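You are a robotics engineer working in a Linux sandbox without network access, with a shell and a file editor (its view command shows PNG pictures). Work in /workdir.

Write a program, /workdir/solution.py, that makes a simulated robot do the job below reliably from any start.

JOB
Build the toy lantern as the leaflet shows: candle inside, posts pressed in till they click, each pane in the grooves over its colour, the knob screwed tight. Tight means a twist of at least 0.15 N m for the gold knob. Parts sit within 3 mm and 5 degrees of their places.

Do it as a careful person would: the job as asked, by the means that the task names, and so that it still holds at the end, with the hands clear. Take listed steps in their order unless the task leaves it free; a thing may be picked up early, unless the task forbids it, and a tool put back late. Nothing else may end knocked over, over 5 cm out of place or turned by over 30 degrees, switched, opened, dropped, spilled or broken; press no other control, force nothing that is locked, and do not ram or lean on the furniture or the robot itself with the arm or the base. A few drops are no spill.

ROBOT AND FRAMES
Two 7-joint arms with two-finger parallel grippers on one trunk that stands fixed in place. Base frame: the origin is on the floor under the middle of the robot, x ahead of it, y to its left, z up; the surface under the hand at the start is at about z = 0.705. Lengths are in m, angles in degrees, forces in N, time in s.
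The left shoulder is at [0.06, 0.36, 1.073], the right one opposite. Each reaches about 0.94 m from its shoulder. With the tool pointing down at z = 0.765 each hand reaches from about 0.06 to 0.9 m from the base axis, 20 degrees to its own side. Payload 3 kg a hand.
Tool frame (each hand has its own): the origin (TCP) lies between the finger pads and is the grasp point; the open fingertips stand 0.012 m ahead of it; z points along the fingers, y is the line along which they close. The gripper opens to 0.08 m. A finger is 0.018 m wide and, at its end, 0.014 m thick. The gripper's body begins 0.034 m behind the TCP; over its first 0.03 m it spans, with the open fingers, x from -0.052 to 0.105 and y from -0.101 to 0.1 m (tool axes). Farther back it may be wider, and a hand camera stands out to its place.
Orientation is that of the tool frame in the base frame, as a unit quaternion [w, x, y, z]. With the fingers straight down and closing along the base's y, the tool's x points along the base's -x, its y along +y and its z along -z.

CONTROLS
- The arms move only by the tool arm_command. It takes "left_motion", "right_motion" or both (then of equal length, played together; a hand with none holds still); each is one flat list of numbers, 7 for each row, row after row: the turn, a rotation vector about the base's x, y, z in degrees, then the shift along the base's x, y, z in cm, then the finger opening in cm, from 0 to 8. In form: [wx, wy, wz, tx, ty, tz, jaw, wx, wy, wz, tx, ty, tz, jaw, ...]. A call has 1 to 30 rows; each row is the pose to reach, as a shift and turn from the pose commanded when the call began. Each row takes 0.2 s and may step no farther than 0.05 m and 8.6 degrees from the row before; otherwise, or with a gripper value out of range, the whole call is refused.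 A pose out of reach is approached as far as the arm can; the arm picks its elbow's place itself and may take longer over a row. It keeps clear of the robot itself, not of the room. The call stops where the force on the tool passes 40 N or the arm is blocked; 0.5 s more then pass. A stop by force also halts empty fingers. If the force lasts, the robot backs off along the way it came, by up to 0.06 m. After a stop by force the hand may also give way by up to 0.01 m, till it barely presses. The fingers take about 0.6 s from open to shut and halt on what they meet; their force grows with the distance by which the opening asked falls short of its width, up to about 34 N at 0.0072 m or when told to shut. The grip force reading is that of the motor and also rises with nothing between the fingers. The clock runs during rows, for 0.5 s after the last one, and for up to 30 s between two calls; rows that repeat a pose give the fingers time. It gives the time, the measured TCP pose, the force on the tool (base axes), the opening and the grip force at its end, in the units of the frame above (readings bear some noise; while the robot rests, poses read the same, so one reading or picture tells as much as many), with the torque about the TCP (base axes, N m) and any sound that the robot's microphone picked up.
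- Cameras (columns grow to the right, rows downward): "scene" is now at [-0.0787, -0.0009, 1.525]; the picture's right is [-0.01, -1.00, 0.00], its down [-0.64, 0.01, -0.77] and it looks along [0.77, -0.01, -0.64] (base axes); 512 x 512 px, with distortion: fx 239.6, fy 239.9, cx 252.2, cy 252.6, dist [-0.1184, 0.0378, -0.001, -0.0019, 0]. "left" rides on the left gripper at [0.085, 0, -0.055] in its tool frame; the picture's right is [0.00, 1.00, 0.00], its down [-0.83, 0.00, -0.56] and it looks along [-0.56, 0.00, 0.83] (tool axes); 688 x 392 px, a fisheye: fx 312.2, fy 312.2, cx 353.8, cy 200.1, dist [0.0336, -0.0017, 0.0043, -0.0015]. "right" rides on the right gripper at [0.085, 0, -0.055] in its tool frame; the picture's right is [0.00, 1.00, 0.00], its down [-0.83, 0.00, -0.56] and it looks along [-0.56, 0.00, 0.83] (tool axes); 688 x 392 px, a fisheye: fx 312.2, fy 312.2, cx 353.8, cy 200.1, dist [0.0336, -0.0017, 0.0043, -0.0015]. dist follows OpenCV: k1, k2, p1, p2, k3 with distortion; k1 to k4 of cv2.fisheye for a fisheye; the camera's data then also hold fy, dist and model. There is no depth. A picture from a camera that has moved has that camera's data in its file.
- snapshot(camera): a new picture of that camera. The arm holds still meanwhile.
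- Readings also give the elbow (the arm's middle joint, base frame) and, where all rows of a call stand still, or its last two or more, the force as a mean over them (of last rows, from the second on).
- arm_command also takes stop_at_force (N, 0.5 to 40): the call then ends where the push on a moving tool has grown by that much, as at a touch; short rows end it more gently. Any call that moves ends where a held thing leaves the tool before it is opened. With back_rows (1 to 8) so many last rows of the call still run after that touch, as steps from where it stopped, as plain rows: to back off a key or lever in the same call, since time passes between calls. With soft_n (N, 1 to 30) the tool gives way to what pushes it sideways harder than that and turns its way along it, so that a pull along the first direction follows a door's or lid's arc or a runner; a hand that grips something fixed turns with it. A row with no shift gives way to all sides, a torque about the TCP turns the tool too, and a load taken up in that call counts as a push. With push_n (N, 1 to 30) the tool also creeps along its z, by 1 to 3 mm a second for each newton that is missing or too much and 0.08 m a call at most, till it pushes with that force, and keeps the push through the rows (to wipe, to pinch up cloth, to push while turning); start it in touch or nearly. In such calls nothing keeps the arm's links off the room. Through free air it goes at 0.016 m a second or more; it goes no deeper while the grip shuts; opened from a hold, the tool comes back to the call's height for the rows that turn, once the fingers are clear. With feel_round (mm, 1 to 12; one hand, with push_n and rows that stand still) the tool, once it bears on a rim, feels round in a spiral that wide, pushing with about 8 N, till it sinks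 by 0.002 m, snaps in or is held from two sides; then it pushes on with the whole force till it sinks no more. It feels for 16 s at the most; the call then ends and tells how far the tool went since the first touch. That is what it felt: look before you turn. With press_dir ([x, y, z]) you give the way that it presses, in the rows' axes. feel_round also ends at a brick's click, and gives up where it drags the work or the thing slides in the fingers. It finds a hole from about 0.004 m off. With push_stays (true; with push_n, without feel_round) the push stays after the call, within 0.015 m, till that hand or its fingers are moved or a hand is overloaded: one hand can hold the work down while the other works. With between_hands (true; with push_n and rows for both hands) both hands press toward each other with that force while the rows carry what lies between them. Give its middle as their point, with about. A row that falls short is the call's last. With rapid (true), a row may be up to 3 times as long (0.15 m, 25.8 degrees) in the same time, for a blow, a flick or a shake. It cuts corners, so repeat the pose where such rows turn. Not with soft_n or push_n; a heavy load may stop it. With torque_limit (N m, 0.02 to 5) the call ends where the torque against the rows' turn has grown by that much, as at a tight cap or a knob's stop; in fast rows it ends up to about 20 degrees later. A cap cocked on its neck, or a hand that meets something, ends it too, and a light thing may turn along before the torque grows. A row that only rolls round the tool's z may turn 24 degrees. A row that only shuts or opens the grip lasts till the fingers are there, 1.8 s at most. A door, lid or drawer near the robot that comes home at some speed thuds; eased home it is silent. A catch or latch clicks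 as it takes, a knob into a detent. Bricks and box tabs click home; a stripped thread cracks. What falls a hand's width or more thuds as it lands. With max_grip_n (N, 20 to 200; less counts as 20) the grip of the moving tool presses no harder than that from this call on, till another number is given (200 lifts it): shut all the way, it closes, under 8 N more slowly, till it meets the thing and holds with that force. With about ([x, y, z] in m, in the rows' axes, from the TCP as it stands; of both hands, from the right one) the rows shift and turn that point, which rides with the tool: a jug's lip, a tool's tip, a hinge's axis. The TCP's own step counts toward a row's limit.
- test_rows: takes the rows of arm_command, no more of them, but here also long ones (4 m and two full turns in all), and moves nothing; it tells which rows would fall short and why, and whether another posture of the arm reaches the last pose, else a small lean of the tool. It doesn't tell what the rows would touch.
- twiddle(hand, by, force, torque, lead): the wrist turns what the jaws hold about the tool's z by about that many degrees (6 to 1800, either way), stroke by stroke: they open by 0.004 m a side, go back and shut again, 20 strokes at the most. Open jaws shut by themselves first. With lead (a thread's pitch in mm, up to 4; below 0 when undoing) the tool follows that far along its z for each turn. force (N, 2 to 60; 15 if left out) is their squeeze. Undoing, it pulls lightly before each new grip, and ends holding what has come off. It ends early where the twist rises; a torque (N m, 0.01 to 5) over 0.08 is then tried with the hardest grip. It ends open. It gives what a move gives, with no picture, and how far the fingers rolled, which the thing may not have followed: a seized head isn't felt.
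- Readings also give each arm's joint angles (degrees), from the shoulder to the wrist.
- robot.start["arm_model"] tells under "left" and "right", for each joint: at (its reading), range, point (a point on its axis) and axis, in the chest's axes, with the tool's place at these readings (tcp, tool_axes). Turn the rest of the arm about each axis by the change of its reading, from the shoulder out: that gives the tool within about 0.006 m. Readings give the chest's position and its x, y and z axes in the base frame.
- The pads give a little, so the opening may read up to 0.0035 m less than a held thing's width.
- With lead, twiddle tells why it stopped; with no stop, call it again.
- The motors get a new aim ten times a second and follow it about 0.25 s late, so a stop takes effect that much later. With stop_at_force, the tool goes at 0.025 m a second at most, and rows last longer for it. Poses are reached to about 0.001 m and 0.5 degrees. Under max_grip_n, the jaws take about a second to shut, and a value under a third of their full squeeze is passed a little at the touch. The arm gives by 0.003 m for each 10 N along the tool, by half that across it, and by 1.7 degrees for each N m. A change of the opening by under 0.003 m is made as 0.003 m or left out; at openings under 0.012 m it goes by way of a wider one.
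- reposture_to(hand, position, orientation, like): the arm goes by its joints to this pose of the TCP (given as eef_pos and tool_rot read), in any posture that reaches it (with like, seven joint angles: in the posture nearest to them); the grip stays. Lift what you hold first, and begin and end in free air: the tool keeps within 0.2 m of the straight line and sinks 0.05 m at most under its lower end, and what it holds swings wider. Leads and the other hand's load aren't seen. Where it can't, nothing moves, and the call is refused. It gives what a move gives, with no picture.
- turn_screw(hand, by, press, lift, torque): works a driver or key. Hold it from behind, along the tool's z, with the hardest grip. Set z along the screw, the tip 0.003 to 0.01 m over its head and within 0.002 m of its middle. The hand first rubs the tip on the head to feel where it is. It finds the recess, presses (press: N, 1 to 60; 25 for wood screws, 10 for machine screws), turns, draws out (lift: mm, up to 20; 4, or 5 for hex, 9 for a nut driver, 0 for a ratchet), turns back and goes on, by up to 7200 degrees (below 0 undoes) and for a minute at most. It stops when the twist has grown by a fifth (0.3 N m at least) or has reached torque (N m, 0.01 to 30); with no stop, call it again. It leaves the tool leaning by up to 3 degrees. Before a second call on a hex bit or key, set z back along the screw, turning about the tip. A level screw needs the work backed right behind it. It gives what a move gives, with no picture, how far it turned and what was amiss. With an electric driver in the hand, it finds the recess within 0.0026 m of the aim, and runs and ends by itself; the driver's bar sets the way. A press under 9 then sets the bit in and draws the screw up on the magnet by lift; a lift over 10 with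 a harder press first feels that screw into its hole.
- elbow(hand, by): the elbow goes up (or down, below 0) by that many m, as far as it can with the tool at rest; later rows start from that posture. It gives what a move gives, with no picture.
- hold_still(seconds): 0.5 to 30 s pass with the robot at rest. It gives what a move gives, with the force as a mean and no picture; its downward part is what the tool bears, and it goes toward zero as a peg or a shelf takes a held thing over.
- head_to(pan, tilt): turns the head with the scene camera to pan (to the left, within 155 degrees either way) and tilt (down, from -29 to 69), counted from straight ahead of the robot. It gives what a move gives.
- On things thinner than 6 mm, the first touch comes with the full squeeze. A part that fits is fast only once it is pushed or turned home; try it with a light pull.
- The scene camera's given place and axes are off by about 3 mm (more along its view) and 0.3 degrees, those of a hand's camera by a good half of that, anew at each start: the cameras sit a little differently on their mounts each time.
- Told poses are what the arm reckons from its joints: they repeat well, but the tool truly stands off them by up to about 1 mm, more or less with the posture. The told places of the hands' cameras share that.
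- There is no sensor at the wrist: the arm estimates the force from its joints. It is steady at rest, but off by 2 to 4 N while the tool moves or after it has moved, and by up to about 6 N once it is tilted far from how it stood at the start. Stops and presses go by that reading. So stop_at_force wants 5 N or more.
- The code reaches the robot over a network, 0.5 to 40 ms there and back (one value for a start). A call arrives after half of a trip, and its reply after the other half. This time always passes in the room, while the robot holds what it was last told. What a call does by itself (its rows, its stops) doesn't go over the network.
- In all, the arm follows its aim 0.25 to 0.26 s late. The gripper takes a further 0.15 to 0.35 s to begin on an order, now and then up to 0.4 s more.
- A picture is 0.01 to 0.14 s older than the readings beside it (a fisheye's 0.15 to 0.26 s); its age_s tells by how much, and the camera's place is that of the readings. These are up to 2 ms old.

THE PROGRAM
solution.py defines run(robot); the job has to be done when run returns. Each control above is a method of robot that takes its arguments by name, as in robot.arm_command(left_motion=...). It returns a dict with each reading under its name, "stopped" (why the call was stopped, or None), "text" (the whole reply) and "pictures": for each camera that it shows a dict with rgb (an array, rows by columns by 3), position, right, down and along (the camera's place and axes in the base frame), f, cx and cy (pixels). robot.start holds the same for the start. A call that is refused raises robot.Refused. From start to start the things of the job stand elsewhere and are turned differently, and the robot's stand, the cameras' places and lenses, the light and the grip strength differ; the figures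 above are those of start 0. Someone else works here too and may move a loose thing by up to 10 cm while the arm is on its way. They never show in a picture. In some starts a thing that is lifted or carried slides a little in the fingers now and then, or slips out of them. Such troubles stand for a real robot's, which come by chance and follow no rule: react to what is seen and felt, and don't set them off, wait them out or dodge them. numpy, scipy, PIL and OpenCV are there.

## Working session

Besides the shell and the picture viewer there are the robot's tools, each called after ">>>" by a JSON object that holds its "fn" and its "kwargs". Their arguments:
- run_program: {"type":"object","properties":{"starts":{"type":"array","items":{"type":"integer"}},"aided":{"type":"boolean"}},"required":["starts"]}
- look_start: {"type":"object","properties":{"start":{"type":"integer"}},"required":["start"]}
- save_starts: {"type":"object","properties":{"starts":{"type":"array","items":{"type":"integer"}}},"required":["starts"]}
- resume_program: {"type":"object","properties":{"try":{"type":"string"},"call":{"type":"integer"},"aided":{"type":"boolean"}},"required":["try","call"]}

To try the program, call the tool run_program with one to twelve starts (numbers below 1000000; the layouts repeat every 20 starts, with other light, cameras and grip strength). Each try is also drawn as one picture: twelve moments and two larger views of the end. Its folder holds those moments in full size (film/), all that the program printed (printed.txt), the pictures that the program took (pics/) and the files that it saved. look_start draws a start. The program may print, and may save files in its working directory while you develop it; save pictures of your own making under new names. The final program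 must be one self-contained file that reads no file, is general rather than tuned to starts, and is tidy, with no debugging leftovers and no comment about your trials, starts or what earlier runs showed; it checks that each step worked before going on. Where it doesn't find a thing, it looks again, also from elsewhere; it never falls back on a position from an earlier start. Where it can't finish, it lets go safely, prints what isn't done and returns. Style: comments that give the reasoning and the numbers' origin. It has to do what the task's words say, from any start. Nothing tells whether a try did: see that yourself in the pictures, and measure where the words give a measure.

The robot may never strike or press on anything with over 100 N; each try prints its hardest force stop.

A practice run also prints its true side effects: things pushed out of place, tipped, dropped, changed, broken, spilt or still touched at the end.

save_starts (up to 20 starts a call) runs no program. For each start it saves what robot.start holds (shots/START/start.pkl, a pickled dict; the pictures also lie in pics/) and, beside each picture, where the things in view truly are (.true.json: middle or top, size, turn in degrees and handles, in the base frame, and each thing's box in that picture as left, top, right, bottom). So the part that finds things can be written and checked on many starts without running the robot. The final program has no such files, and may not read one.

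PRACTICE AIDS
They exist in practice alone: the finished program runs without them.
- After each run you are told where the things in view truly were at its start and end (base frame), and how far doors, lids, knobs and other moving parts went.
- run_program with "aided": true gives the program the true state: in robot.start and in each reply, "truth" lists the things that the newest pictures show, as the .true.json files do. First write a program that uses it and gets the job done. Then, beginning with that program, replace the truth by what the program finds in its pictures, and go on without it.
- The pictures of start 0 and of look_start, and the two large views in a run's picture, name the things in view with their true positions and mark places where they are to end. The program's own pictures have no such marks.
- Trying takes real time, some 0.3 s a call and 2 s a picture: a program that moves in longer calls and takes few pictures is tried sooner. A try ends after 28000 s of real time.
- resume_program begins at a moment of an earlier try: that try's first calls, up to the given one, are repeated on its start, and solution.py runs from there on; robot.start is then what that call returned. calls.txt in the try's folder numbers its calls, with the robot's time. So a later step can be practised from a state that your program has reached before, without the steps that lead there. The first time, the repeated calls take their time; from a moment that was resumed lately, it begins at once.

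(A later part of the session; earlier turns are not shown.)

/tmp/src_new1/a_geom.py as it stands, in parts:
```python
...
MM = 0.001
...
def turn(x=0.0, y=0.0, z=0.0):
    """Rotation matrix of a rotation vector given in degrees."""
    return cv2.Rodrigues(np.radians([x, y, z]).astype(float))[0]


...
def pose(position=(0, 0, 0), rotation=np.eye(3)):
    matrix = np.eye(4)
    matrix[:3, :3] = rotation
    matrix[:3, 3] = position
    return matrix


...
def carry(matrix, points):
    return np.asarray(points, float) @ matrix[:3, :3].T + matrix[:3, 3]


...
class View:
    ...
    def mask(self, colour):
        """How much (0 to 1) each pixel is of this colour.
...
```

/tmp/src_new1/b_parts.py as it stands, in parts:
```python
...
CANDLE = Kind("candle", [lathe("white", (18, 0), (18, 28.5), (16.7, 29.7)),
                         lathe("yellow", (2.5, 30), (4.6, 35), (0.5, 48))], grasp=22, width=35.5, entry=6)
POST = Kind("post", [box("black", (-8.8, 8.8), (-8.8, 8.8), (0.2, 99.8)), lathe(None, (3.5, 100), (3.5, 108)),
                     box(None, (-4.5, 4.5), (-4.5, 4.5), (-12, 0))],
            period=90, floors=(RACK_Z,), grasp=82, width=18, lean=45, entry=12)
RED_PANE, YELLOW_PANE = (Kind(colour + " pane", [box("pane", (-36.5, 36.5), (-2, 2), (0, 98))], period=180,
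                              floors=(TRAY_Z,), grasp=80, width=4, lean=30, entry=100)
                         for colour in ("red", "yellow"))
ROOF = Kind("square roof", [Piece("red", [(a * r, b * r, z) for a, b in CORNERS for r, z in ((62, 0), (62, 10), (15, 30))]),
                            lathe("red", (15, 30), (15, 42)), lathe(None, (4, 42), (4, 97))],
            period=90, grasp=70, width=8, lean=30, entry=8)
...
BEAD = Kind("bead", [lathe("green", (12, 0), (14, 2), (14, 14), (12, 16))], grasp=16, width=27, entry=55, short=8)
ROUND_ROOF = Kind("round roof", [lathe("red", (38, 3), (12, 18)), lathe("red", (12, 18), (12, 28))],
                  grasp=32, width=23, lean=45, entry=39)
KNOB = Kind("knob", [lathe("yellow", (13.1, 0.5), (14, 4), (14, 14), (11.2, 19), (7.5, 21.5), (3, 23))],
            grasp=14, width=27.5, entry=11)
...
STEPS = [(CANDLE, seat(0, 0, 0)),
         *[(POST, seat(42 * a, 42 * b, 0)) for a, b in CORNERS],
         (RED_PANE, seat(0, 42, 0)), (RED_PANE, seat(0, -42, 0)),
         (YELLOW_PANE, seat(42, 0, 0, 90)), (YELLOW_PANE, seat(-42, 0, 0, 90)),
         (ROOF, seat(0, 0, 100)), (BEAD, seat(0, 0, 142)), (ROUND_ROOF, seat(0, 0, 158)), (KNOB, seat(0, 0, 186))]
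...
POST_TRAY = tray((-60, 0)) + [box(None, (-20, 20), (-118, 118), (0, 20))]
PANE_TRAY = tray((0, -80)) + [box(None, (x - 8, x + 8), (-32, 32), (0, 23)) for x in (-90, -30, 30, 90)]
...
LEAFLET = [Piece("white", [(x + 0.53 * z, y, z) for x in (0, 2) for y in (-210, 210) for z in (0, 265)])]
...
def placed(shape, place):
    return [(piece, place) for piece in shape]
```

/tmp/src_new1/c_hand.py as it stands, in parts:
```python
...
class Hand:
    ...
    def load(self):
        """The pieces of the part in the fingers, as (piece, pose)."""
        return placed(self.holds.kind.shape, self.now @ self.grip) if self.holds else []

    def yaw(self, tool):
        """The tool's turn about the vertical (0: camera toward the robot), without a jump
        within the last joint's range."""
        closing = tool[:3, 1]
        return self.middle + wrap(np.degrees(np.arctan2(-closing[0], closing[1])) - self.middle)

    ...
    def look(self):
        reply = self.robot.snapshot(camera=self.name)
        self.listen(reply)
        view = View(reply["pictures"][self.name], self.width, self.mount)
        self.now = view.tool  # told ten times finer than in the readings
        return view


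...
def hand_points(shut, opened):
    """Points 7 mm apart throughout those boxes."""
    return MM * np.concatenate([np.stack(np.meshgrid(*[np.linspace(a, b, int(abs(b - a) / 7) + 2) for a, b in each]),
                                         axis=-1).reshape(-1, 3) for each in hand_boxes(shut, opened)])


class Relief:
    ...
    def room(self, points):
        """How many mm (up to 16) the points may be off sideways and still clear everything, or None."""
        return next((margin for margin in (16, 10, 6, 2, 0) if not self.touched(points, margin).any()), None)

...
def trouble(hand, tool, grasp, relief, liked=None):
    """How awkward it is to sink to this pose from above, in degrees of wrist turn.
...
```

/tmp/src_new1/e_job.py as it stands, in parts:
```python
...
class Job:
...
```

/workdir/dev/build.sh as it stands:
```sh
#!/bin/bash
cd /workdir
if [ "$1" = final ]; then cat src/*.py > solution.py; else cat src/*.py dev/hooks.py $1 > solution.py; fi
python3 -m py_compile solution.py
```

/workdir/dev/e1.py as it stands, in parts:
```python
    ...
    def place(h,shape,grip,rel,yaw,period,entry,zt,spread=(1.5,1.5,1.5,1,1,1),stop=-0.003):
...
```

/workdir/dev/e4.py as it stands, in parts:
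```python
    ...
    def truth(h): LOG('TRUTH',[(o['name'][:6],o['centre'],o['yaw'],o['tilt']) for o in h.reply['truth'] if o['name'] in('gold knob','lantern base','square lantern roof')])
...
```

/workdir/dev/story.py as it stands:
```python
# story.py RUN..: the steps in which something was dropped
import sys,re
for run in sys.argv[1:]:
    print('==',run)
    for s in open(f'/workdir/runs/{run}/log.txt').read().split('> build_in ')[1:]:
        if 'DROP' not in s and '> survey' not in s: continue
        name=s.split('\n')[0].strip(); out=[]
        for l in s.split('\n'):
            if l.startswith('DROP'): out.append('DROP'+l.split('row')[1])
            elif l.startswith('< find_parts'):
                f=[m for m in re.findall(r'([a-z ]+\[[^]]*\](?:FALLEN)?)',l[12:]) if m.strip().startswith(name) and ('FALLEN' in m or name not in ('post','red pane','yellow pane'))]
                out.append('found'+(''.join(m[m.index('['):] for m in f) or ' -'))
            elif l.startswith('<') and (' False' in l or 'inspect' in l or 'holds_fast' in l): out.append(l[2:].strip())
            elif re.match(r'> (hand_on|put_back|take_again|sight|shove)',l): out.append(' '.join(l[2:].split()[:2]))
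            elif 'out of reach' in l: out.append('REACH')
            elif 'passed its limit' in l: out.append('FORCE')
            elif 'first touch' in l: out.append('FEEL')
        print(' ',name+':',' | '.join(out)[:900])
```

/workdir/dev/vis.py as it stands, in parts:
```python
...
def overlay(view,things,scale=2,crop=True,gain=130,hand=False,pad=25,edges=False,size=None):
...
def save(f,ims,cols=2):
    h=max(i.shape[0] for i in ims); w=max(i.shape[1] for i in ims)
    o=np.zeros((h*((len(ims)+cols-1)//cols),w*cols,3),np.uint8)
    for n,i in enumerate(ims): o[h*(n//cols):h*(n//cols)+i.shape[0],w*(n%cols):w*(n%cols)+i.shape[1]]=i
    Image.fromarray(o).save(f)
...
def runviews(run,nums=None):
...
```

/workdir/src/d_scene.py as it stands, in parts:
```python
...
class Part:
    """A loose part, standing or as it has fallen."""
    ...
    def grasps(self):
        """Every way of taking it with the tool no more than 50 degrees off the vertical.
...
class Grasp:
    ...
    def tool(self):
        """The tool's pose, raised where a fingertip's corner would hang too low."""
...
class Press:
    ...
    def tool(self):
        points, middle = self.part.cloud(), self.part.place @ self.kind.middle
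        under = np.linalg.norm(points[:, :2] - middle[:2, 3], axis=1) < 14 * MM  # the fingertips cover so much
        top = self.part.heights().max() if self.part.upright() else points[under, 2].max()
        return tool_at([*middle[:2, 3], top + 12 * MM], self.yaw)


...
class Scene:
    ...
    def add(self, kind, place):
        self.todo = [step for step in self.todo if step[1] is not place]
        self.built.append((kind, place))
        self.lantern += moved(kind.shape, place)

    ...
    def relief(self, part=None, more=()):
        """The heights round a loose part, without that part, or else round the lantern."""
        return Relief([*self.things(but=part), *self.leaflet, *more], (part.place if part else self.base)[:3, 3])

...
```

```bash
cd /workdir; cat dev/vis.py dev/crop.py dev/resume.py dev/t53.py; ls runs/052_start541; grep -l "slipped out" runs/*/printed.txt | wc -l
```

```text
import sys,glob,pickle,json,os
import numpy as np, cv2
from PIL import Image
G={}
src=''.join(open(f).read() for f in sorted(glob.glob('/workdir/src/*.py')))
exec(compile(src,'src_all','exec'),globals())
def loadpic(f):
    if f.endswith('.pkl'): return list(pickle.load(open(f,'rb'))['pictures'].values())[0]
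    p=json.load(open(f[:-4]+'.json')); p['rgb']=np.array(Image.open(f).convert('RGB')); return p
def overlay(view,things,scale=2,crop=True,gain=130,hand=False,pad=25,edges=False,size=None):
    im=np.clip(view.rgb**0.8*gain,0,255).astype(np.uint8)
    P=[]
    for shape,place in things+([([p for p,_ in view.hand[1:]],view.tool)] if hand else []):
        for pc in shape:
            pts,px,n=outline(view,pc,place,2.0)
            hid=view.hidden(carry(place,pts),[(o,place) for o in shape if o is not pc],pc.colour) if pc.colour!='hand' else np.zeros(len(px),bool)
            P.append((px,hid))
    allp=np.concatenate([p for p,h in P])
    x0,y0,x1,y1=0,0,im.shape[1],im.shape[0]
    if crop:
        x0,y0=np.maximum(allp.min(0)-pad,0).astype(int); x1,y1=np.minimum(allp.max(0)+pad,[x1,y1]).astype(int)
    if size: scale=size/max(x1-x0,y1-y0)
    im=cv2.resize(im[y0:y1,x0:x1],None,fx=scale,fy=scale,interpolation=cv2.INTER_CUBIC)
    for px,hid in P:
        for p,h in zip(px,hid):
            q=((p-[x0,y0]+.5)*scale-.5)
            if abs(q).max()<5000: cv2.circle(im,(int(q[0]*16),int(q[1]*16)),14 if not h else 6,(0,255,255) if not h else (0,0,255),-1,cv2.LINE_AA,4)
    return im[::-1,::-1]
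def save(f,ims,cols=2):
    h=max(i.shape[0] for i in ims); w=max(i.shape[1] for i in ims)
    o=np.zeros((h*((len(ims)+cols-1)//cols),w*cols,3),np.uint8)
    for n,i in enumerate(ims): o[h*(n//cols):h*(n//cols)+i.shape[0],w*(n%cols):w*(n%cols)+i.shape[1]]=i
    Image.fromarray(o).save(f)
def p6(T): return np.round(np.r_[T[:3,3]*1000,turn_of(T[:3,:3]@turn(z=-yaw_of(T)))[:2],yaw_of(T)],2)
np.set_printoptions(suppress=True,linewidth=200)
def runviews(run,nums=None):
    d=glob.glob(f'/workdir/runs/{run}*')[0] if not os.path.isdir(run) else run
    fs=[f for f in sorted(glob.glob(d+'/pics/*.png'),key=lambda f:int(os.path.basename(f).split('_')[0])) if not os.path.basename(f).startswith('000')]
    out={}
    for l,f in zip(open(d+'/views.txt'),fs):
        n,h,w,m=json.loads(l)[:4]
        if nums is None or n in nums: out[n]=View(loadpic(f),w,np.array(m))
    return out
# crop.py out.png RUN:x,y,z[:lastview] ... -> best survey view near the end, cropped round that point
exec(open('/workdir/dev/vis.py').read())
ims=[]
for a in sys.argv[2:]:
    run,p,*l=a.split(':'); p=np.array(eval(p)); n=int(l[0]) if l else len(open(f'/workdir/runs/{run}/views.txt').readlines())
    V=[v for v in runviews(run,range(n-11,n+1)).values() if not v.hidden(p[None],())[0] and v.eye[2]>1.0] 
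    v=min(V,key=lambda v:np.linalg.norm(v.project(p)-[344,130]))
    # rectified top view at the point's height: x up, y left
    s=np.linspace(.13,-.13,390); g=np.dstack(np.meshgrid(p[0]+s,p[1]+s,[p[2]],indexing='ij')).reshape(390,390,3)
    im=np.clip(sample(v.rgb,v.project(g))**.8*150,0,255).astype(np.uint8); cv2.putText(im,run[-12:],(4,14),0,.5,(255,255,255)); ims.append(im)
save(sys.argv[1],ims,4)
# usage: resume.py run call  -> builds solution.py that goes on from the state saved at that call (build_in states)
import sys,subprocess
run,call=sys.argv[1:3]
L=[l.split() for l in open(f'/workdir/runs/{run}/states.txt')]
print([(l[0],l[1]) for l in L if l[1]=='build_in'])
l=[l for l in L if l[0]==call][0]
extra=open(sys.argv[3]).read() if len(sys.argv)>3 else ''
import glob,json,pickle,base64,io,os,numpy as np
from PIL import Image
d=f'/workdir/runs/{run}'; views=[json.loads(x) for x in open(d+'/views.txt')]; M={v[1]:v[3] for v in views}
fs=[f for f in sorted(glob.glob(d+'/pics/*.png'),key=lambda f:int(os.path.basename(f).split('_')[0])) if not os.path.basename(f).startswith('000')]
P=[]
for v,f in list(zip(views,fs))[:8]:
    b=io.BytesIO(); Image.open(f).convert('RGB').save(b,'JPEG',quality=95,subsampling=0); P.append((json.load(open(f[:-4]+'.json')),b.getvalue(),v[2],M[v[1]]))
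first=[x for x in L if x[1]=='build_in'][0][2]
extra=f"_FIRST = {base64.b64encode(pickle.dumps(P)).decode()!r}\n_FIRST_STATE = {first!r}\n"+extra
open('/workdir/dev/r.py','w').write(f"\nJob.begin = lambda self: _restore(self, {l[2]!r})\n_STATE = {l[2]!r}\n"+extra)
subprocess.run(['/workdir/dev/build.sh','dev/r.py'])
# offline drag plan for 535
exec(open('/workdir/dev/vis.py').read())
import base64,types
KN={k.name:k for k in (CANDLE, POST, RED_PANE, YELLOW_PANE, ROOF, BEAD, ROUND_ROOF, KNOB)}
d=pickle.loads(base64.b64decode([l.split() for l in open('/workdir/runs/046_start535/states.txt')][-1][2]))
st=pickle.load(open(glob.glob('/workdir/shots/*/start.pkl')[0],'rb'))
job=Job(types.SimpleNamespace(start=st)); s=job.scene; s.base=d['base']
for i in d['built']: s.add(*STEPS[i])
s.loose=[Part(KN[n],p) for n,p in d['loose']]; s.trays={k: placed((PANE_TRAY, POST_TRAY)[k], v) for k, v in d['trays'].items()}
part=Part(YELLOW_PANE,pose([.458,-.353,.725],turn(x=22)@turn(z=90)@turn(x=90))@inverse(YELLOW_PANE.middle)); s.loose.append(part)
print(part.place.round(2)); place=s.todo[0][1]
rel=s.relief(part)
print([(h.name,y,round(trouble(h,Press(part,y).tool(),Press(part,y),rel))) for h in job.hands[1:] for y in range(0,360,30) if trouble(h,Press(part,y).tool(),Press(part,y),rel)<1e9])
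job.sight=lambda *a:True
for h in job.hands: h.sink=lambda *a,**k:print('sink',p6(a[0])); h.go=lambda *a,**k:0; h.drag=lambda w:print('drag',w*1000)
job.drag_clear(part,place)
calls.txt
film
film.png
fits.txt
log.txt
pics
printed.txt
solution.py
states.txt
truth.txt
views.txt
14
```

```bash
cd /workdir; for r in $(ls runs | grep -E '^0(20|23|24|28|29|35|38|39|44|46)_'); do n=$(grep -c "slipped out" runs/$r/printed.txt); if [ $n -gt 0 ]; then echo "$r: $(grep -E 'slipped out|Not fin|is built' runs/$r/printed.txt | tr '\n' '|' | cut -c1-200)"; fi; done; ls runs | grep -E '^0(20|23|24|28|29|35|38|39|44|46)_' | wc -l; for s in 540 541 542 543 544 545 546 547 548 549; do python3 dev/story.py 052_start$s; done
```

```text
044_start524: The knob slipped out of the fingers.|The knob slipped out of the fingers.|Not finished: no knob could be found and picked up. Not built in: knob.|
046_start535: The yellow pane slipped out of the fingers.|Not finished: no yellow pane could be found and picked up. Not built in: yellow pane, square roof, bead, round roof, knob.|
046_start536: The round roof slipped out of the fingers.|The lantern is built and its knob is tight.|
89
== 052_start540
  post: sight left | DROP 1 of 4 | found[621.7 284.7 732.0 0.2 -7.1 -82.4]FALLEN | sight left | inspect -0.2
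  post: sight left | hand_on left | DROP 3 of 2 | inspect | found - | sight left | hand_on left | inspect -0.2
  red pane: sight right | DROP 2 of 4 | found - | found - | found - | sight left | found - | sight right | sight False | found - | found - | sight right | sight False | found - | sight right | sight False | found - | found - | sight right | sight False | found - | sight right | sight False | found - | found - | sight right | sight False | found -
== 052_start541
  candle: sight right | sight False | found - | sight right | inspect 0.9
  post: sight right | DROP 2 of 4 | found[676.1 99.2 718.5 0.0 -0.0 -13.9]FALLEN | sight right | inspect 0.0
  post: sight left | found - | sight left | found - | sight left | sight False | found - | sight left | sight False | found - | sight left | sight False | found - | sight left | sight False | found - | sight left | sight False | found - | sight left | sight False | found - | sight left | sight False | found - | sight left | sight False | found - | sight left | sight False | found - | sight left | sight False | found -
== 052_start542
  red pane: sight right | DROP 3 of 4 | found - | sight right | inspect -0.5
  yellow pane: sight right | DROP 2 of 4 | found - | sight right | grip False | found - | sight right | grip False | found - | sight right | found - | sight right | hand_on right | inspect -0.2
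  knob: sight left | DROP 7 of 6 | found - | sight left | FEEL | inspect 0.2
== 052_start543
  post: sight left | DROP 3 of 4 | found - | sight left | found - | sight left | found - | sight left | sight left | found - | sight left | found - | sight left | found - | sight left | found - | sight left | found - | sight left | found - | sight left | found - | sight left | found - | sight left | found -
== 052_start544
  post: sight left | DROP 3 of 4 | found[619.2 313.4 718.7 0.0 -0.0 -32.9]FALLEN | sight left | FEEL | inspect -0.4
  post: sight left | DROP 1 of 4 | found[563.0 231.2 719.0 -0.0 0.0 147.0]FALLEN[656.7 177.0 735.7 -2.8 -8.6 -110.8]FALLEN | sight left | FEEL | inspect -0.3
== 052_start545
  red pane: sight right | DROP 3 of 4 | found - | sight right | inspect -0.1
  yellow pane: sight right | DROP 2 of 4 | found - | sight right | inspect -1.0
  round roof: sight right | sight False | found - | sight right | inspect 0.1
  knob: sight left | DROP 4 of 6 | found - | sight left | sight left | sight False | found - | sight left | found - | sight left | FEEL | inspect | found - | inspect | found - | found - | found - | found - | found - | found - | found - | found - | found - | found - | found - | found -
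== 052_start546
  red pane: sight right | DROP 1 of 4 | found - | sight right | inspect -0.2
  yellow pane: sight right | DROP 3 of 4 | found - | sight right | inspect -0.2
  yellow pane: sight right | DROP 3 of 4 | found - | sight right | found - | sight right | sight right | hand_on right | found - | found - | sight right | found - | found - | found - | found - | found - | found - | found - | found - | found - | found - | found -
== 052_start547
  candle: sight left | sight False | found - | sight left | inspect 0.9
  post: sight left | DROP 2 of 4 | found[532.8 286.2 719.0 -0.0 -0.0 -111.2]FALLEN | sight left | FEEL | inspect -0.5
  post: sight left | DROP 2 of 4 | found[529.6 279.6 728.3 -3.2 -5.1 -115.9]FALLEN | sight left | FEEL | inspect -0.4
  post: sight left | hand_on left | DROP 1 of 1 | inspect | found - | found - | sight left | sight False | found - | sight left | found - | sight left | found - | sight left | found - | sight left | found - | sight left | found - | sight left | found - | sight left | sight False | found - | sight left | found - | sight left | found - | sight left | found -
== 052_start548
  post: sight left | DROP 3 of 4 | found[648.8 245.0 718.5 0.0 0.0 2.2]FALLEN | sight left | inspect -0.5
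  post: sight left | found - | sight left | found - | sight left | sight False | found - | sight left | found - | sight left | sight False | found - | sight left | found - | sight left | found - | sight left | sight False | found - | sight left | found - | sight left | sight False | found - | sight left | found - | sight left | found -
== 052_start549
  post: sight left | DROP 4 of 4 | found - | sight left | inspect -0.2
  post: sight left | DROP 2 of 4 | found - | sight right | sight False | found - | sight right | sight False | found - | sight right | sight False | found - | sight right | found - | sight right | sight False | found - | sight right | sight False | found - | sight right | found - | found - | sight right | found -
```

```bash
cd /workdir; cat > dev/lasttruth.py <<'E'
# lasttruth.py RUN name -> the last true places of things with that name
import sys,json
for run in sys.argv[2:]:
    L=[json.loads(l) for l in open(f'/workdir/runs/{run}/truth.txt')]
    last=[l for l in L if sum(sys.argv[1] in o[0] for o in l[1])>0]
    seen={}
    for l in last[-12:]:
        for o in l[1]:
            if sys.argv[1] in o[0]: seen[tuple(round(x*200) for x in o[1])]=o
    print(run,[o[1:] for o in seen.values()])
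E
python3 dev/lasttruth.py post 052_start541 052_start543 052_start547 052_start548 052_start549 052_start544
```

```text
052_start541 [[[0.753, -0.108, 0.777], -113.0, 0], [[0.721, -0.186, 0.777], -113.0, 0], [[0.64, 0.069, 0.719], -15.0, 90], [[0.643, -0.153, 0.777], -113.0, 0], [[0.645, 0.14, 0.715], -90.0, 0]]
052_start543 [[[0.465, 0.023, 0.777], 5.0, 0], [[0.549, 0.03, 0.777], 5.0, 0], [[0.542, 0.114, 0.777], 5.0, 0], [[0.544, 0.419, 0.719], 170.0, 90], [[0.445, 0.341, 0.715], -90.0, 0]]
052_start547 [[[0.448, 0.061, 0.719], -91.0, 90], [[0.532, -0.131, 0.777], -37.0, 0], [[0.582, -0.064, 0.777], -38.0, 0], [[0.515, -0.014, 0.777], -127.0, 0], [[0.495, 0.19, 0.715], -90.0, 0]]
052_start548 [[[0.586, -0.102, 0.777], -60.0, 0], [[0.659, -0.061, 0.777], -61.0, 0], [[0.641, 0.247, 0.719], -177.0, 90], [[0.618, 0.013, 0.777], -151.0, 0], [[0.545, 0.24, 0.715], -90.0, 0]]
052_start549 [[[0.437, 0.003, 0.777], -22.0, 0], [[0.515, -0.029, 0.777], -23.0, 0], [[0.546, 0.049, 0.777], -23.0, 0], [[0.546, 0.258, 0.735], 13.0, 90], [[0.495, 0.29, 0.715], -90.0, 0]]
052_start544 [[[0.711, -0.063, 0.781], 12.0, 179], [[0.612, 0.001, 0.777], 12.0, 0], [[0.612, 0.194, 0.728], 69.0, 100], [[0.629, -0.081, 0.777], -78.0, 0], [[0.613, 0.001, 0.778], 12.0, 1], [[0.63, -0.081, 0.778], -78.0, 1], [[0.712, -0.064, 0.787], 12.0, 179], [[0.453, -0.419, 0.996], 0.0, 163], [[0.608, 0.223, 0.715], -88.0, 0], [[0.452, -0.421, 0.995], 0.0, 163]]
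```

```bash
cd /workdir; python3 dev/crop.py /tmp/c.png 052_start541:0.64,0.069,0.719 052_start543:0.544,0.419,0.719 052_start547:0.448,0.061,0.719 052_start548:0.641,0.247,0.719 052_start549:0.546,0.258,0.735 052_start544:0.612,0.194,0.728 052_start540:0.55,-0.1,0.73 052_start546:0.55,-0.1,0.73; python3 dev/lasttruth.py pane 052_start540 052_start546;  python3 dev/lasttruth.py roof 052_start540 052_start546
```

```text
052_start540 [[[0.702, 0.058, 0.778], -80.0, 0], [[0.619, -0.159, 0.759], -90.0, 3], [[0.503, -0.16, 0.759], -90.0, 2], [[0.599, -0.233, 0.723], -141.0, 84], [[0.591, -0.24, 0.716], -90.0, 0]]
052_start546 [[[0.677, -0.001, 0.778], -113.0, 0], [[0.655, 0.053, 0.778], 157.0, 0], [[0.68, -0.316, 0.728], -160.0, 90], [[0.6, 0.032, 0.778], -113.0, 0], [[0.615, -0.247, 0.716], -87.0, 0]]
052_start540 [[[0.534, -0.302, 0.758], -90.0, 0], [[0.657, -0.269, 0.724], 96.0, 0]]
052_start546 [[[0.562, -0.312, 0.758], -87.0, 0], [[0.711, -0.299, 0.724], -86.0, 0]]
```

View /tmp/c.png

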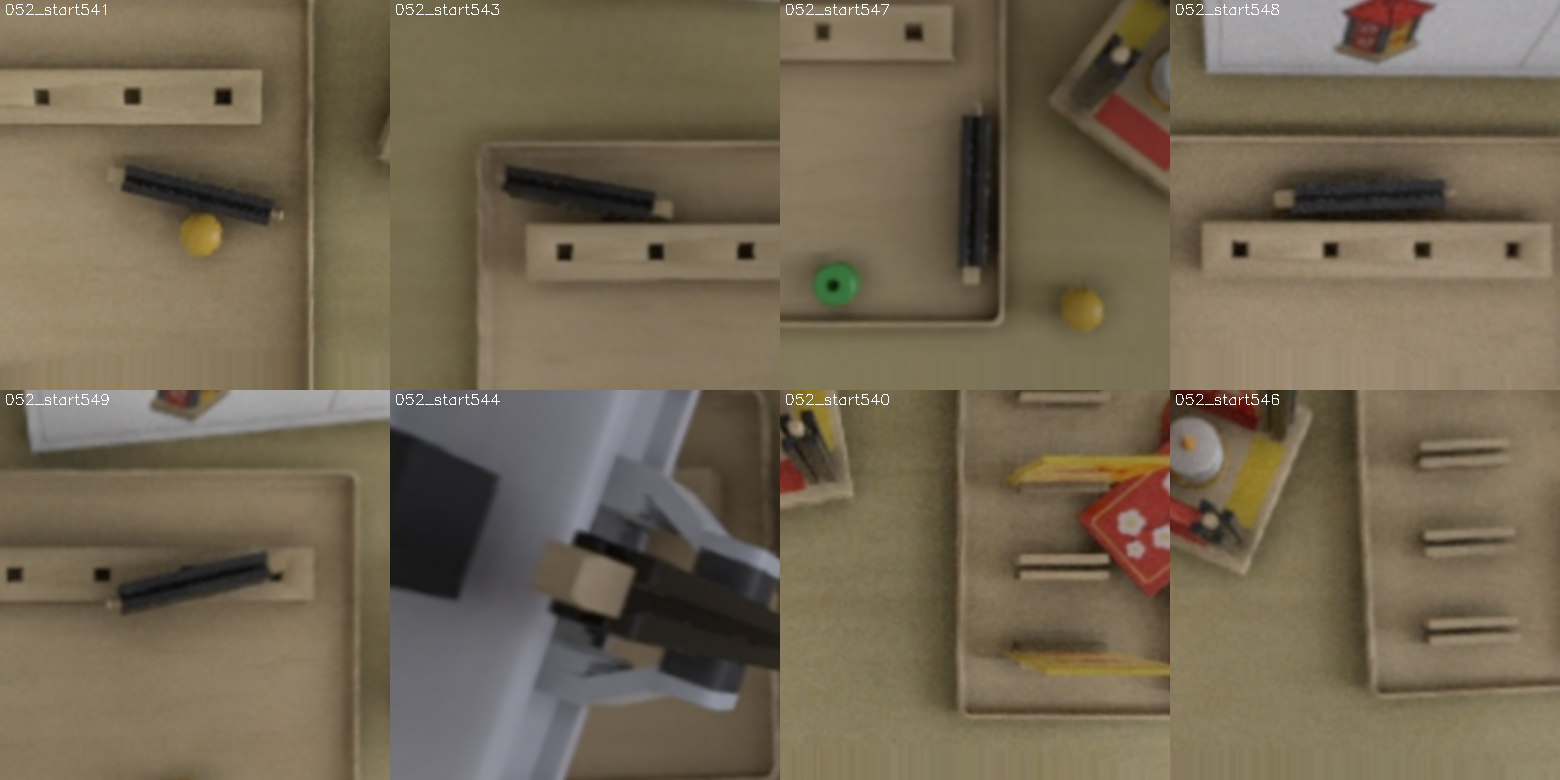

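```bash
cd /workdir; for s in 541 547 549; do echo == $s; awk '/> build_in/{n++} {a[n]=a[n] "\n" $0} END{print a[n]}' runs/052_start$s/log.txt | grep -E '^(> (sight|drag|grip|fetch)|< (sight|grip|find_parts)|   (refine|fit sight|NOREACH))' | sed -E 's/ (red pane|yellow pane|square roof|bead|round roof|knob)\[.*//' | cut -c1-170 | head -40; done
```

```text
== 541
> fetch post 
> drag_clear post 
> sight left post
   refine post [55] [676.5 101.4 718.7 0.0 -0.0 -14.0] d [-0.2 0.2 -2.2 0.0 -0.2 0.0] 0.77
   fit sight [55] [676.5 101.3 718.6 0.1 -0.2 -14.0] d [0.0 -0.1 0.1 0.1 0.0 0.1] 0.77
   refine post [55, 56] [676.0 101.0 718.6 0.0 -0.0 -13.6] d [-0.4 -0.0 0.5 0.0 0.5 0.0] 0.84
   fit sight [56] [676.1 101.0 718.4 -0.2 0.0 -13.6] d [0.1 -0.2 0.0 -0.2 -0.0 0.0] 0.92
< sight True 
< find_parts True post[662.1 125.2 718.5 0.0 -0.0 -13.4]FALLEN
> drag_clear post 
> sight left post
   refine post [65] [662.3 126.2 718.6 0.0 -0.0 -13.3] d [0.0 0.0 -1.1 0.0 0.1 0.0] 0.98
   fit sight [65] [662.4 126.1 718.4 0.2 -0.2 -13.2] d [0.0 -0.1 0.0 0.2 0.1 0.2] 0.98
   refine post [65, 66] [663.1 125.8 718.2 0.0 -0.0 -13.2] d [0.9 -0.4 0.2 0.0 0.1 0.0] 0.95
   fit sight [66] [663.0 125.7 718.6 -0.0 -0.1 -13.4] d [-0.1 0.4 0.1 -0.0 -0.1 0.1] 0.92
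< sight True 
< find_parts True post[651.6 114.3 718.6 0.0 -0.0 -13.6]FALLEN
> sight left post
   refine post [75] [652.1 116.0 718.7 0.0 -0.0 -13.5] d [0.0 0.1 -1.8 0.0 0.1 0.0] 0.89
   fit sight [75] [652.1 115.8 718.6 0.3 -0.1 -13.5] d [0.0 -0.1 0.2 0.3 0.1 0.1] 0.89
   refine post [75, 76] [652.1 116.0 718.7 0.0 -0.0 -13.6] d [-0.0 0.1 0.0 0.0 -0.0 0.0] 0.60
   fit sight [76] [652.1 116.0 718.8 0.0 -0.2 -13.8] d [0.0 0.0 0.0 0.0 -0.3 0.2] 0.31
< sight False 
< find_parts True post[651.9 115.2 717.8 -0.8 0.2 -13.7]FALLEN
> sight left post
   refine post [85] [652.1 116.2 718.6 0.0 -0.0 -13.5] d [-0.0 0.8 -1.0 0.8 0.1 0.0] 0.88
   fit sight [85] [652.1 116.0 718.6 0.4 -0.2 -13.5] d [0.0 -0.1 0.2 0.4 0.1 0.1] 0.88
   refine post [85, 86] [651.9 116.1 719.0 0.0 -0.0 -13.4] d [-0.2 0.4 0.2 0.0 0.1 0.0] 0.57
   fit sight [86] [651.8 116.1 719.1 -0.1 -0.2 -14.1] d [-0.0 0.1 0.0 -0.1 -0.7 0.2] 0.30
< sight False 
< find_parts True post[651.9 115.0 718.4 0.0 -0.0 -13.5]FALLEN
> sight left post
   refine post [95] [652.0 116.2 718.6 0.0 -0.0 -13.5] d [-0.2 0.2 -1.2 0.0 -0.0 0.0] 0.91
   fit sight [95] [652.0 116.0 718.5 0.5 -0.3 -13.4] d [0.1 -0.1 0.2 0.5 0.1 0.2] 0.91
   refine post [95, 96] [652.0 115.8 718.6 0.0 -0.0 -13.6] d [0.1 0.0 0.4 0.0 -0.1 0.0] 0.60
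   fit sight [96] [652.0 115.8 718.8 -0.0 -0.1 -13.9] d [0.0 0.2 0.0 -0.0 -0.3 0.1] 0.32
< sight False 
< find_parts True post[651.6 114.3 718.3 0.0 -0.0 -13.6]FALLEN
> sight left post
   refine post [105] [652.4 114.3 714.0 0.0 -0.0 -13.6] d [0.7 -4.3 -0.2 0.0 0.0 0.0] 0.90
== 547
> fetch post 
> sight left post
   refine post [65] [528.7 277.4 719.0 -0.0 -0.0 -116.8] d [2.3 -9.2 0.9 -6.0 -0.9 -0.6] 0.86
   fit sight [65] [528.8 277.4 719.2 0.7 -0.2 -116.9] d [-0.0 0.2 -0.1 -0.1 -0.1 -0.8] 0.84
   refine post [65, 66] [529.9 279.7 731.3 -4.5 -5.5 -115.7] d [-2.6 12.3 -0.0 6.9 1.4 1.6] 0.71
   fit sight [66] [529.8 279.9 731.0 -3.7 -5.8 -115.6] d [-0.1 -0.3 0.3 -0.1 -0.1 -0.8] 0.65
   refine post [66, 67] [529.5 280.0 731.2 -3.5 -6.0 -115.5] d [-0.1 -0.1 0.5 0.0 -0.0 -1.0] 0.72
   fit sight [67] [529.5 279.9 731.3 -3.4 -6.1 -115.6] d [0.1 0.1 0.0 0.0 -0.0 -0.1] 0.79
< sight True 
> grip left post
< grip True 
> grip right post
< grip True 
< find_parts True post[507.9 62.1 717.5 0.0 0.0 88.2]FALLEN
> fetch post 
> drag_clear post 
< find_parts True post[507.5 61.7 717.4 0.0 0.0 88.4]FALLEN
> drag_clear post 
> sight left post
   refine post [89] [508.1 56.2 718.7 0.0 0.0 89.8] d [-5.4 1.3 0.7 0.0 1.4 0.0] 0.48
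   fit sight [89] [508.2 56.2 718.7 0.0 0.1 89.8] d [-0.0 -0.0 0.1 0.1 -0.0 0.0] 0.46
< sight False 
< find_parts True post[506.9 60.0 718.7 0.0 0.0 88.7]FALLEN
> drag_clear post 
> sight left post
   refine post [98] [508.9 70.6 755.9 1.7 10.0 85.7] d [10.7 37.1 1.8 10.1 -2.8 1.0] 0.68
   fit sight [98] [508.9 70.7 756.0 2.4 9.9 85.6] d [0.1 0.1 -0.0 -0.1 0.0 0.7] 0.66
   refine post [98, 99] [507.8 61.8 718.9 0.0 0.0 88.5] d [-9.5 -36.3 6.1 -10.1 2.8 -1.5] 0.44
   fit sight [99] [507.9 61.9 718.7 -0.1 -0.1 88.4] d [0.1 -0.3 0.0 -0.1 -0.1 -0.1] 0.64
   refine post [99, 100] [507.8 62.0 718.8 0.0 0.0 88.3] d [0.1 -0.1 -0.1 0.0 -0.1 0.0] 0.61
   fit sight [100] [507.6 62.0 718.9 -0.1 -0.1 88.4] d [-0.0 0.1 -0.1 -0.1 0.1 -0.1] 0.59
< sight True 
< find_parts True post[399.6 60.6 718.3 0.0 0.0 89.9]FALLEN
> drag_clear post 
> sight left post
   refine post [109] [388.7 73.2 758.1 0.9 6.6 86.9] d [12.6 39.7 -10.9 6.6 -3.0 0.5] 0.87
   fit sight [109] [388.7 73.3 758.2 1.3 6.7 86.7] d [0.1 0.1 -0.0 0.1 -0.1 0.4] 0.87
   refine post [109, 110] [395.1 69.7 744.2 1.2 7.9 85.5] d [-3.2 -13.0 8.1 1.4 -1.4 0.2] 0.66
   fit sight [110] [395.2 69.7 744.1 1.2 8.7 85.1] d [-0.0 -0.0 0.1 0.8 -0.4 -0.1] 0.85
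   refine post [110, 111] [396.3 69.2 741.8 1.2 8.2 85.0] d [-0.5 -2.1 1.6 0.2 -0.5 -0.0] 0.81
== 549
> fetch post 
> sight left post
   refine post [45] [555.8 199.5 726.0 0.0 0.0 90.2] d [-0.4 -0.2 0.1 0.0 0.0 0.2] 0.98
   fit sight [45] [555.8 199.5 725.9 0.0 0.0 90.2] d [-0.0 -0.0 -0.0 0.0 0.0 -0.0] 0.97
   refine post [45, 46] [555.9 199.6 725.7 0.0 0.0 90.3] d [0.2 -0.2 -0.2 0.0 0.0 0.1] 0.97
   fit sight [46] [556.0 199.7 725.6 0.0 0.0 90.3] d [0.1 -0.1 -0.1 0.0 0.0 -0.0] 0.98
< sight True 
> grip left post
< grip True 
< find_parts True post[557.9 210.9 733.5 0.5 -0.5 -167.1]FALLEN
> fetch post 
> sight right post
   refine post [55] [558.2 225.0 713.8 -0.0 -0.0 -166.7] d [-3.2 -19.8 13.5 0.3 0.4 0.6] 0.95
   fit sight [55] [558.2 225.1 713.9 0.2 -0.0 -166.6] d [-0.0 0.1 0.1 -0.2 0.1 -0.1] 0.95
   refine post [55, 56] [553.8 227.5 714.0 -0.0 -0.0 -169.1] d [3.7 0.2 3.4 0.0 -2.4 0.0] 0.76
   fit sight [56] [553.8 227.5 714.0 -0.0 -0.0 -169.1] d [0.0 0.0 0.0 0.0 0.0 0.0] 0.00
< sight False 
< find_parts True post[557.9 211.2 734.1 0.3 -0.8 -167.2]FALLEN
> sight right post
   refine post [65] [557.9 225.5 713.8 -0.0 -0.0 -167.0] d [-2.9 -20.4 13.9 0.1 0.2 0.9] 0.84
   fit sight [65] [557.9 225.6 713.9 0.2 0.0 -167.0] d [0.0 0.1 0.1 -0.2 0.0 -0.0] 0.90
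   refine post [65, 66] [556.8 227.4 713.8 -0.0 -0.0 -167.6] d [0.7 0.0 2.1 0.0 -0.5 0.0] 0.75
   fit sight [66] [556.8 227.4 713.8 -0.0 -0.0 -167.6] d [0.0 0.0 0.0 0.0 0.0 0.0] 0.00
< sight False 
< find_parts True post[557.4 211.1 734.3 -0.0 0.3 -167.2]FALLEN
> sight right post
   refine post [75] [557.8 224.7 713.8 -0.0 -0.0 -167.1] d [-3.5 -20.4 13.2 0.0 0.0 -0.3] 0.95
   fit sight [75] [557.7 224.9 714.0 0.4 0.0 -167.0] d [0.0 0.1 0.1 -0.4 0.1 -0.1] 0.90
   refine post [75, 76] [556.7 227.9 713.8 -0.0 -0.0 -167.5] d [0.4 -0.1 3.3 0.0 -0.4 0.0] 0.76
   fit sight [76] [556.7 227.9 713.8 -0.0 -0.0 -167.5] d [0.0 0.0 0.0 0.0 0.0 0.0] 0.00
< sight False 
< find_parts True post[557.3 211.2 735.1 0.0 -1.2 -167.2]FALLEN
> sight right post
   refine post [85] [557.6 223.1 719.0 -0.0 -0.0 -166.9] d [-2.6 -16.1 11.6 -0.2 0.4 1.1] 0.94
   fit sight [85] [557.6 222.8 719.0 0.2 1.0 -166.7] d [0.1 0.1 -0.2 -0.4 0.1 0.9] 0.94
   refine post [85, 86] [556.4 226.4 713.9 -0.0 -0.0 -167.3] d [0.5 -5.1 3.5 0.0 -0.4 0.0] 0.91
   fit sight [86] [556.4 226.4 713.9 0.0 -0.0 -167.3] d [0.0 0.0 -0.0 -0.0 0.0 -0.0] 0.92
   refine post [86, 87] [555.5 226.2 713.8 -0.0 -0.0 -167.9] d [0.9 -0.1 -0.0 0.0 -0.6 0.0] 0.88
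   fit sight [87] [555.5 226.2 713.8 -0.0 0.0 -167.9] d [-0.0 -0.0 -0.0 0.0 -0.0 0.0] 0.70
< sight True 
```

```bash
cd /workdir; cat > /tmp/a.py <<'E'
exec(open('/workdir/dev/vis.py').read())
ims=[]
for run,n in (('052_start541',76),('052_start547',89),('052_start547',99),('052_start549',56),('052_start548',0)):
    F=[json.loads(l) for l in open(f'/workdir/runs/{run}/fits.txt')]
    if n==0:
        n=[f[1][0] for f in F if f[0]=='sight' and f[4]<.5][0]
    f=[f for f in F if f[0]=='sight' and f[1]==[n]][0]
    v=runviews(run,[n])[n]; P=np.array(f[3]); print(run,n,f[4])
    im=overlay(v,[(POST.shape,P)],size=380,pad=40); ims.append(im)
    m=v.mask('black'); v2=v; rgb=v.rgb; v.rgb=np.dstack([m*1.9]*3); ims.append(overlay(v,[(POST.shape,P)],size=380,pad=40))
save('/tmp/c.png',ims,4)
E
python3 /tmp/a.py
```

```text
052_start541 76 0.30851063829787234
052_start547 89 0.46464646464646464
052_start547 99 0.6422764227642277
052_start549 56 0.0
052_start548 67 0.07086614173228346
```

View /tmp/c.png

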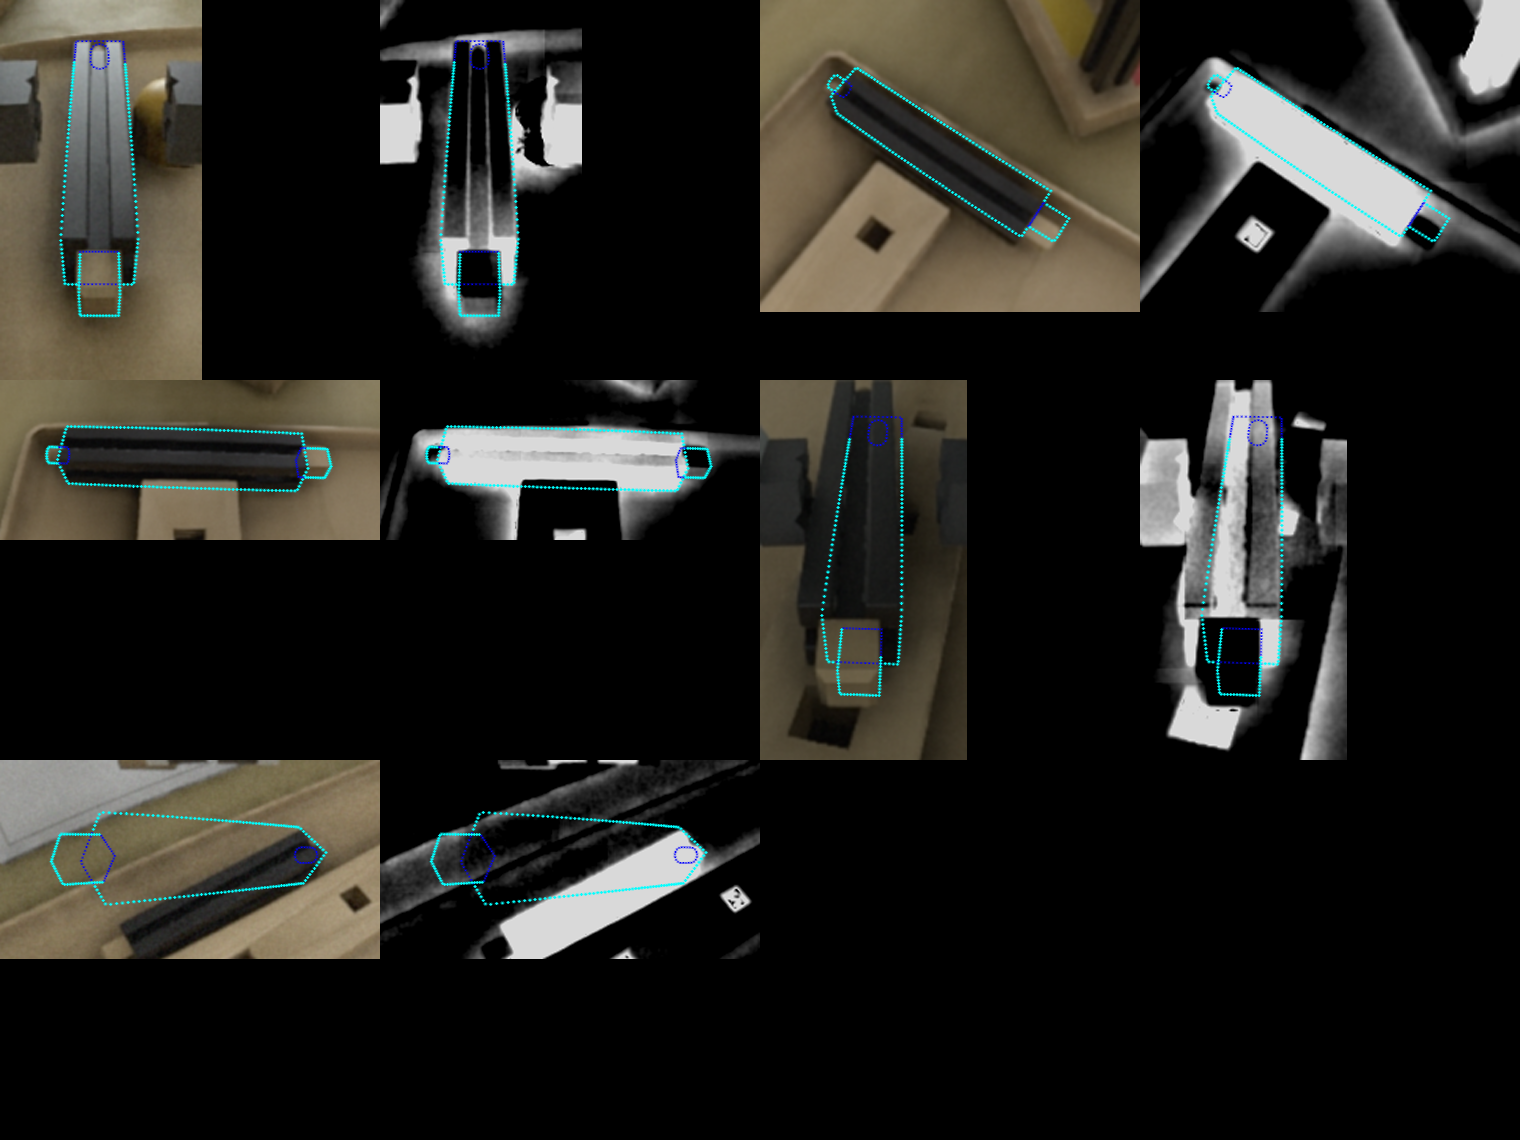

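```bash
cd /workdir
cat > dev/plan.py <<'E'
# exec this: offline Job from a run's saved state
exec(open('/workdir/dev/vis.py').read())
import base64,types
KN={k.name:k for k in (CANDLE, POST, RED_PANE, YELLOW_PANE, ROOF, BEAD, ROUND_ROOF, KNOB)}
def offline(run,index=-1):
    d=pickle.loads(base64.b64decode([l.split() for l in open(f'/workdir/runs/{run}/states.txt') if ' build_in ' in l[:30]][index][2]))
    st=pickle.load(open(glob.glob('/workdir/shots/*/start.pkl')[0],'rb'))
    job=Job(types.SimpleNamespace(start=st)); s=job.scene; s.base=d['base']
    for i in d['built']: s.add(*STEPS[i])
    s.loose=[Part(KN[n],p) for n,p in d['loose']]; s.trays={k: placed((PANE_TRAY, POST_TRAY)[k], v) for k, v in d['trays'].items()}
    s.leaflet=[(LEAFLET[0],p) for p in d.get('leaflet',[])]
    return job
def lying(kind,x,y,z,yaw):
    "pose as logged by p6 for a part on its side (origin, yaw)"
    return pose(np.array([x,y,z])*MM,turn(z=yaw)@turn(x=90))
E
cat > /tmp/a.py <<'E'
exec(open('/workdir/dev/plan.py').read())
for run,p in (('052_start547',(399.6,60.6,719,89.9)),('052_start541',(676,101,719,-13.6)),('052_start548',(648.8,297,719,2.2))):
    job=offline(run); s=job.scene; s.loose=[q for q in s.loose if q.kind is not POST]
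    part=Part(POST,lying(POST,*p)); s.loose.append(part); print(run,(part.place@POST.middle)[:3,3])
    rel=s.relief(part)
    for g in part.grasps():
        t=g.tool(); print(g.lean,round(g.height*1e3),g.shallow,round(t[2,3]*1e3-12),rel.room(carry(t,hand_points(g.width,g.opening))),[round(trouble(h,t,g,rel)) if trouble(h,t,g,rel)<1e9 else None for h in job.hands],[round(h.yaw(t)) for h in job.hands])
E
python3 /tmp/a.py
```

```text
052_start547 [0.44949992 0.06051291 0.719     ]
45 82 False 715 None [None, None] [-180, 180]
-45 82 False 715 None [None, None] [0, 0]
-90 36 False 712 None [None, None] [0, 0]
-90 26 False 712 None [None, None] [0, 0]
-90 44 False 712 None [None, None] [0, 0]
-90 16 False 712 None [None, None] [0, 0]
-105 36 False 714 None [None, None] [0, 0]
-105 26 False 714 None [None, None] [0, 0]
-105 44 False 714 None [None, None] [0, 0]
-105 16 False 714 None [None, None] [0, 0]
-75 26 False 714 None [None, None] [0, 0]
-75 16 False 714 None [None, None] [0, 0]
-90 36 True 724 16 [25, 25] [0, 0]
-90 26 True 724 16 [25, 25] [0, 0]
-90 44 True 724 16 [25, 25] [0, 0]
-90 16 True 724 16 [25, 25] [0, 0]
052_start541 [0.66426641 0.05249915 0.719     ]
45 82 False 715 None [None, None] [76, 76]
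-45 82 False 715 None [None, None] [-104, -104]
-90 36 False 712 None [None, None] [-104, -104]
-90 26 False 712 None [None, None] [-104, -104]
-90 44 False 712 None [None, None] [-104, -104]
-90 16 False 712 None [None, None] [-104, -104]
-105 36 False 714 None [None, None] [-104, -104]
-105 26 False 714 None [None, None] [-104, -104]
-105 44 False 714 None [None, None] [-104, -104]
-105 16 False 714 None [None, None] [-104, -104]
-75 26 False 714 None [None, None] [-104, -104]
-75 16 False 714 None [None, None] [-104, -104]
-90 36 True 724 None [None, None] [-104, -104]
-90 26 True 724 None [None, None] [-104, -104]
-90 44 True 724 None [None, None] [-104, -104]
-90 16 True 724 None [None, None] [-104, -104]
052_start548 [0.65071555 0.24713678 0.719     ]
45 82 False 715 None [None, None] [92, 92]
-45 82 False 715 None [None, None] [-88, -88]
-90 36 False 712 None [None, None] [-88, -88]
-90 26 False 712 None [None, None] [-88, -88]
-90 44 False 712 None [None, None] [-88, -88]
-90 16 False 712 None [None, None] [-88, -88]
-105 36 False 714 None [None, None] [-88, -88]
-105 26 False 714 None [None, None] [-88, -88]
-105 44 False 714 None [None, None] [-88, -88]
-105 16 False 714 None [None, None] [-88, -88]
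-75 26 False 714 None [None, None] [-88, -88]
-75 16 False 714 None [None, None] [-88, -88]
-90 36 True 724 None [None, None] [-88, -88]
-90 26 True 724 None [None, None] [-88, -88]
-90 44 True 724 None [None, None] [-88, -88]
-90 16 True 724 None [None, None] [-88, -88]
```

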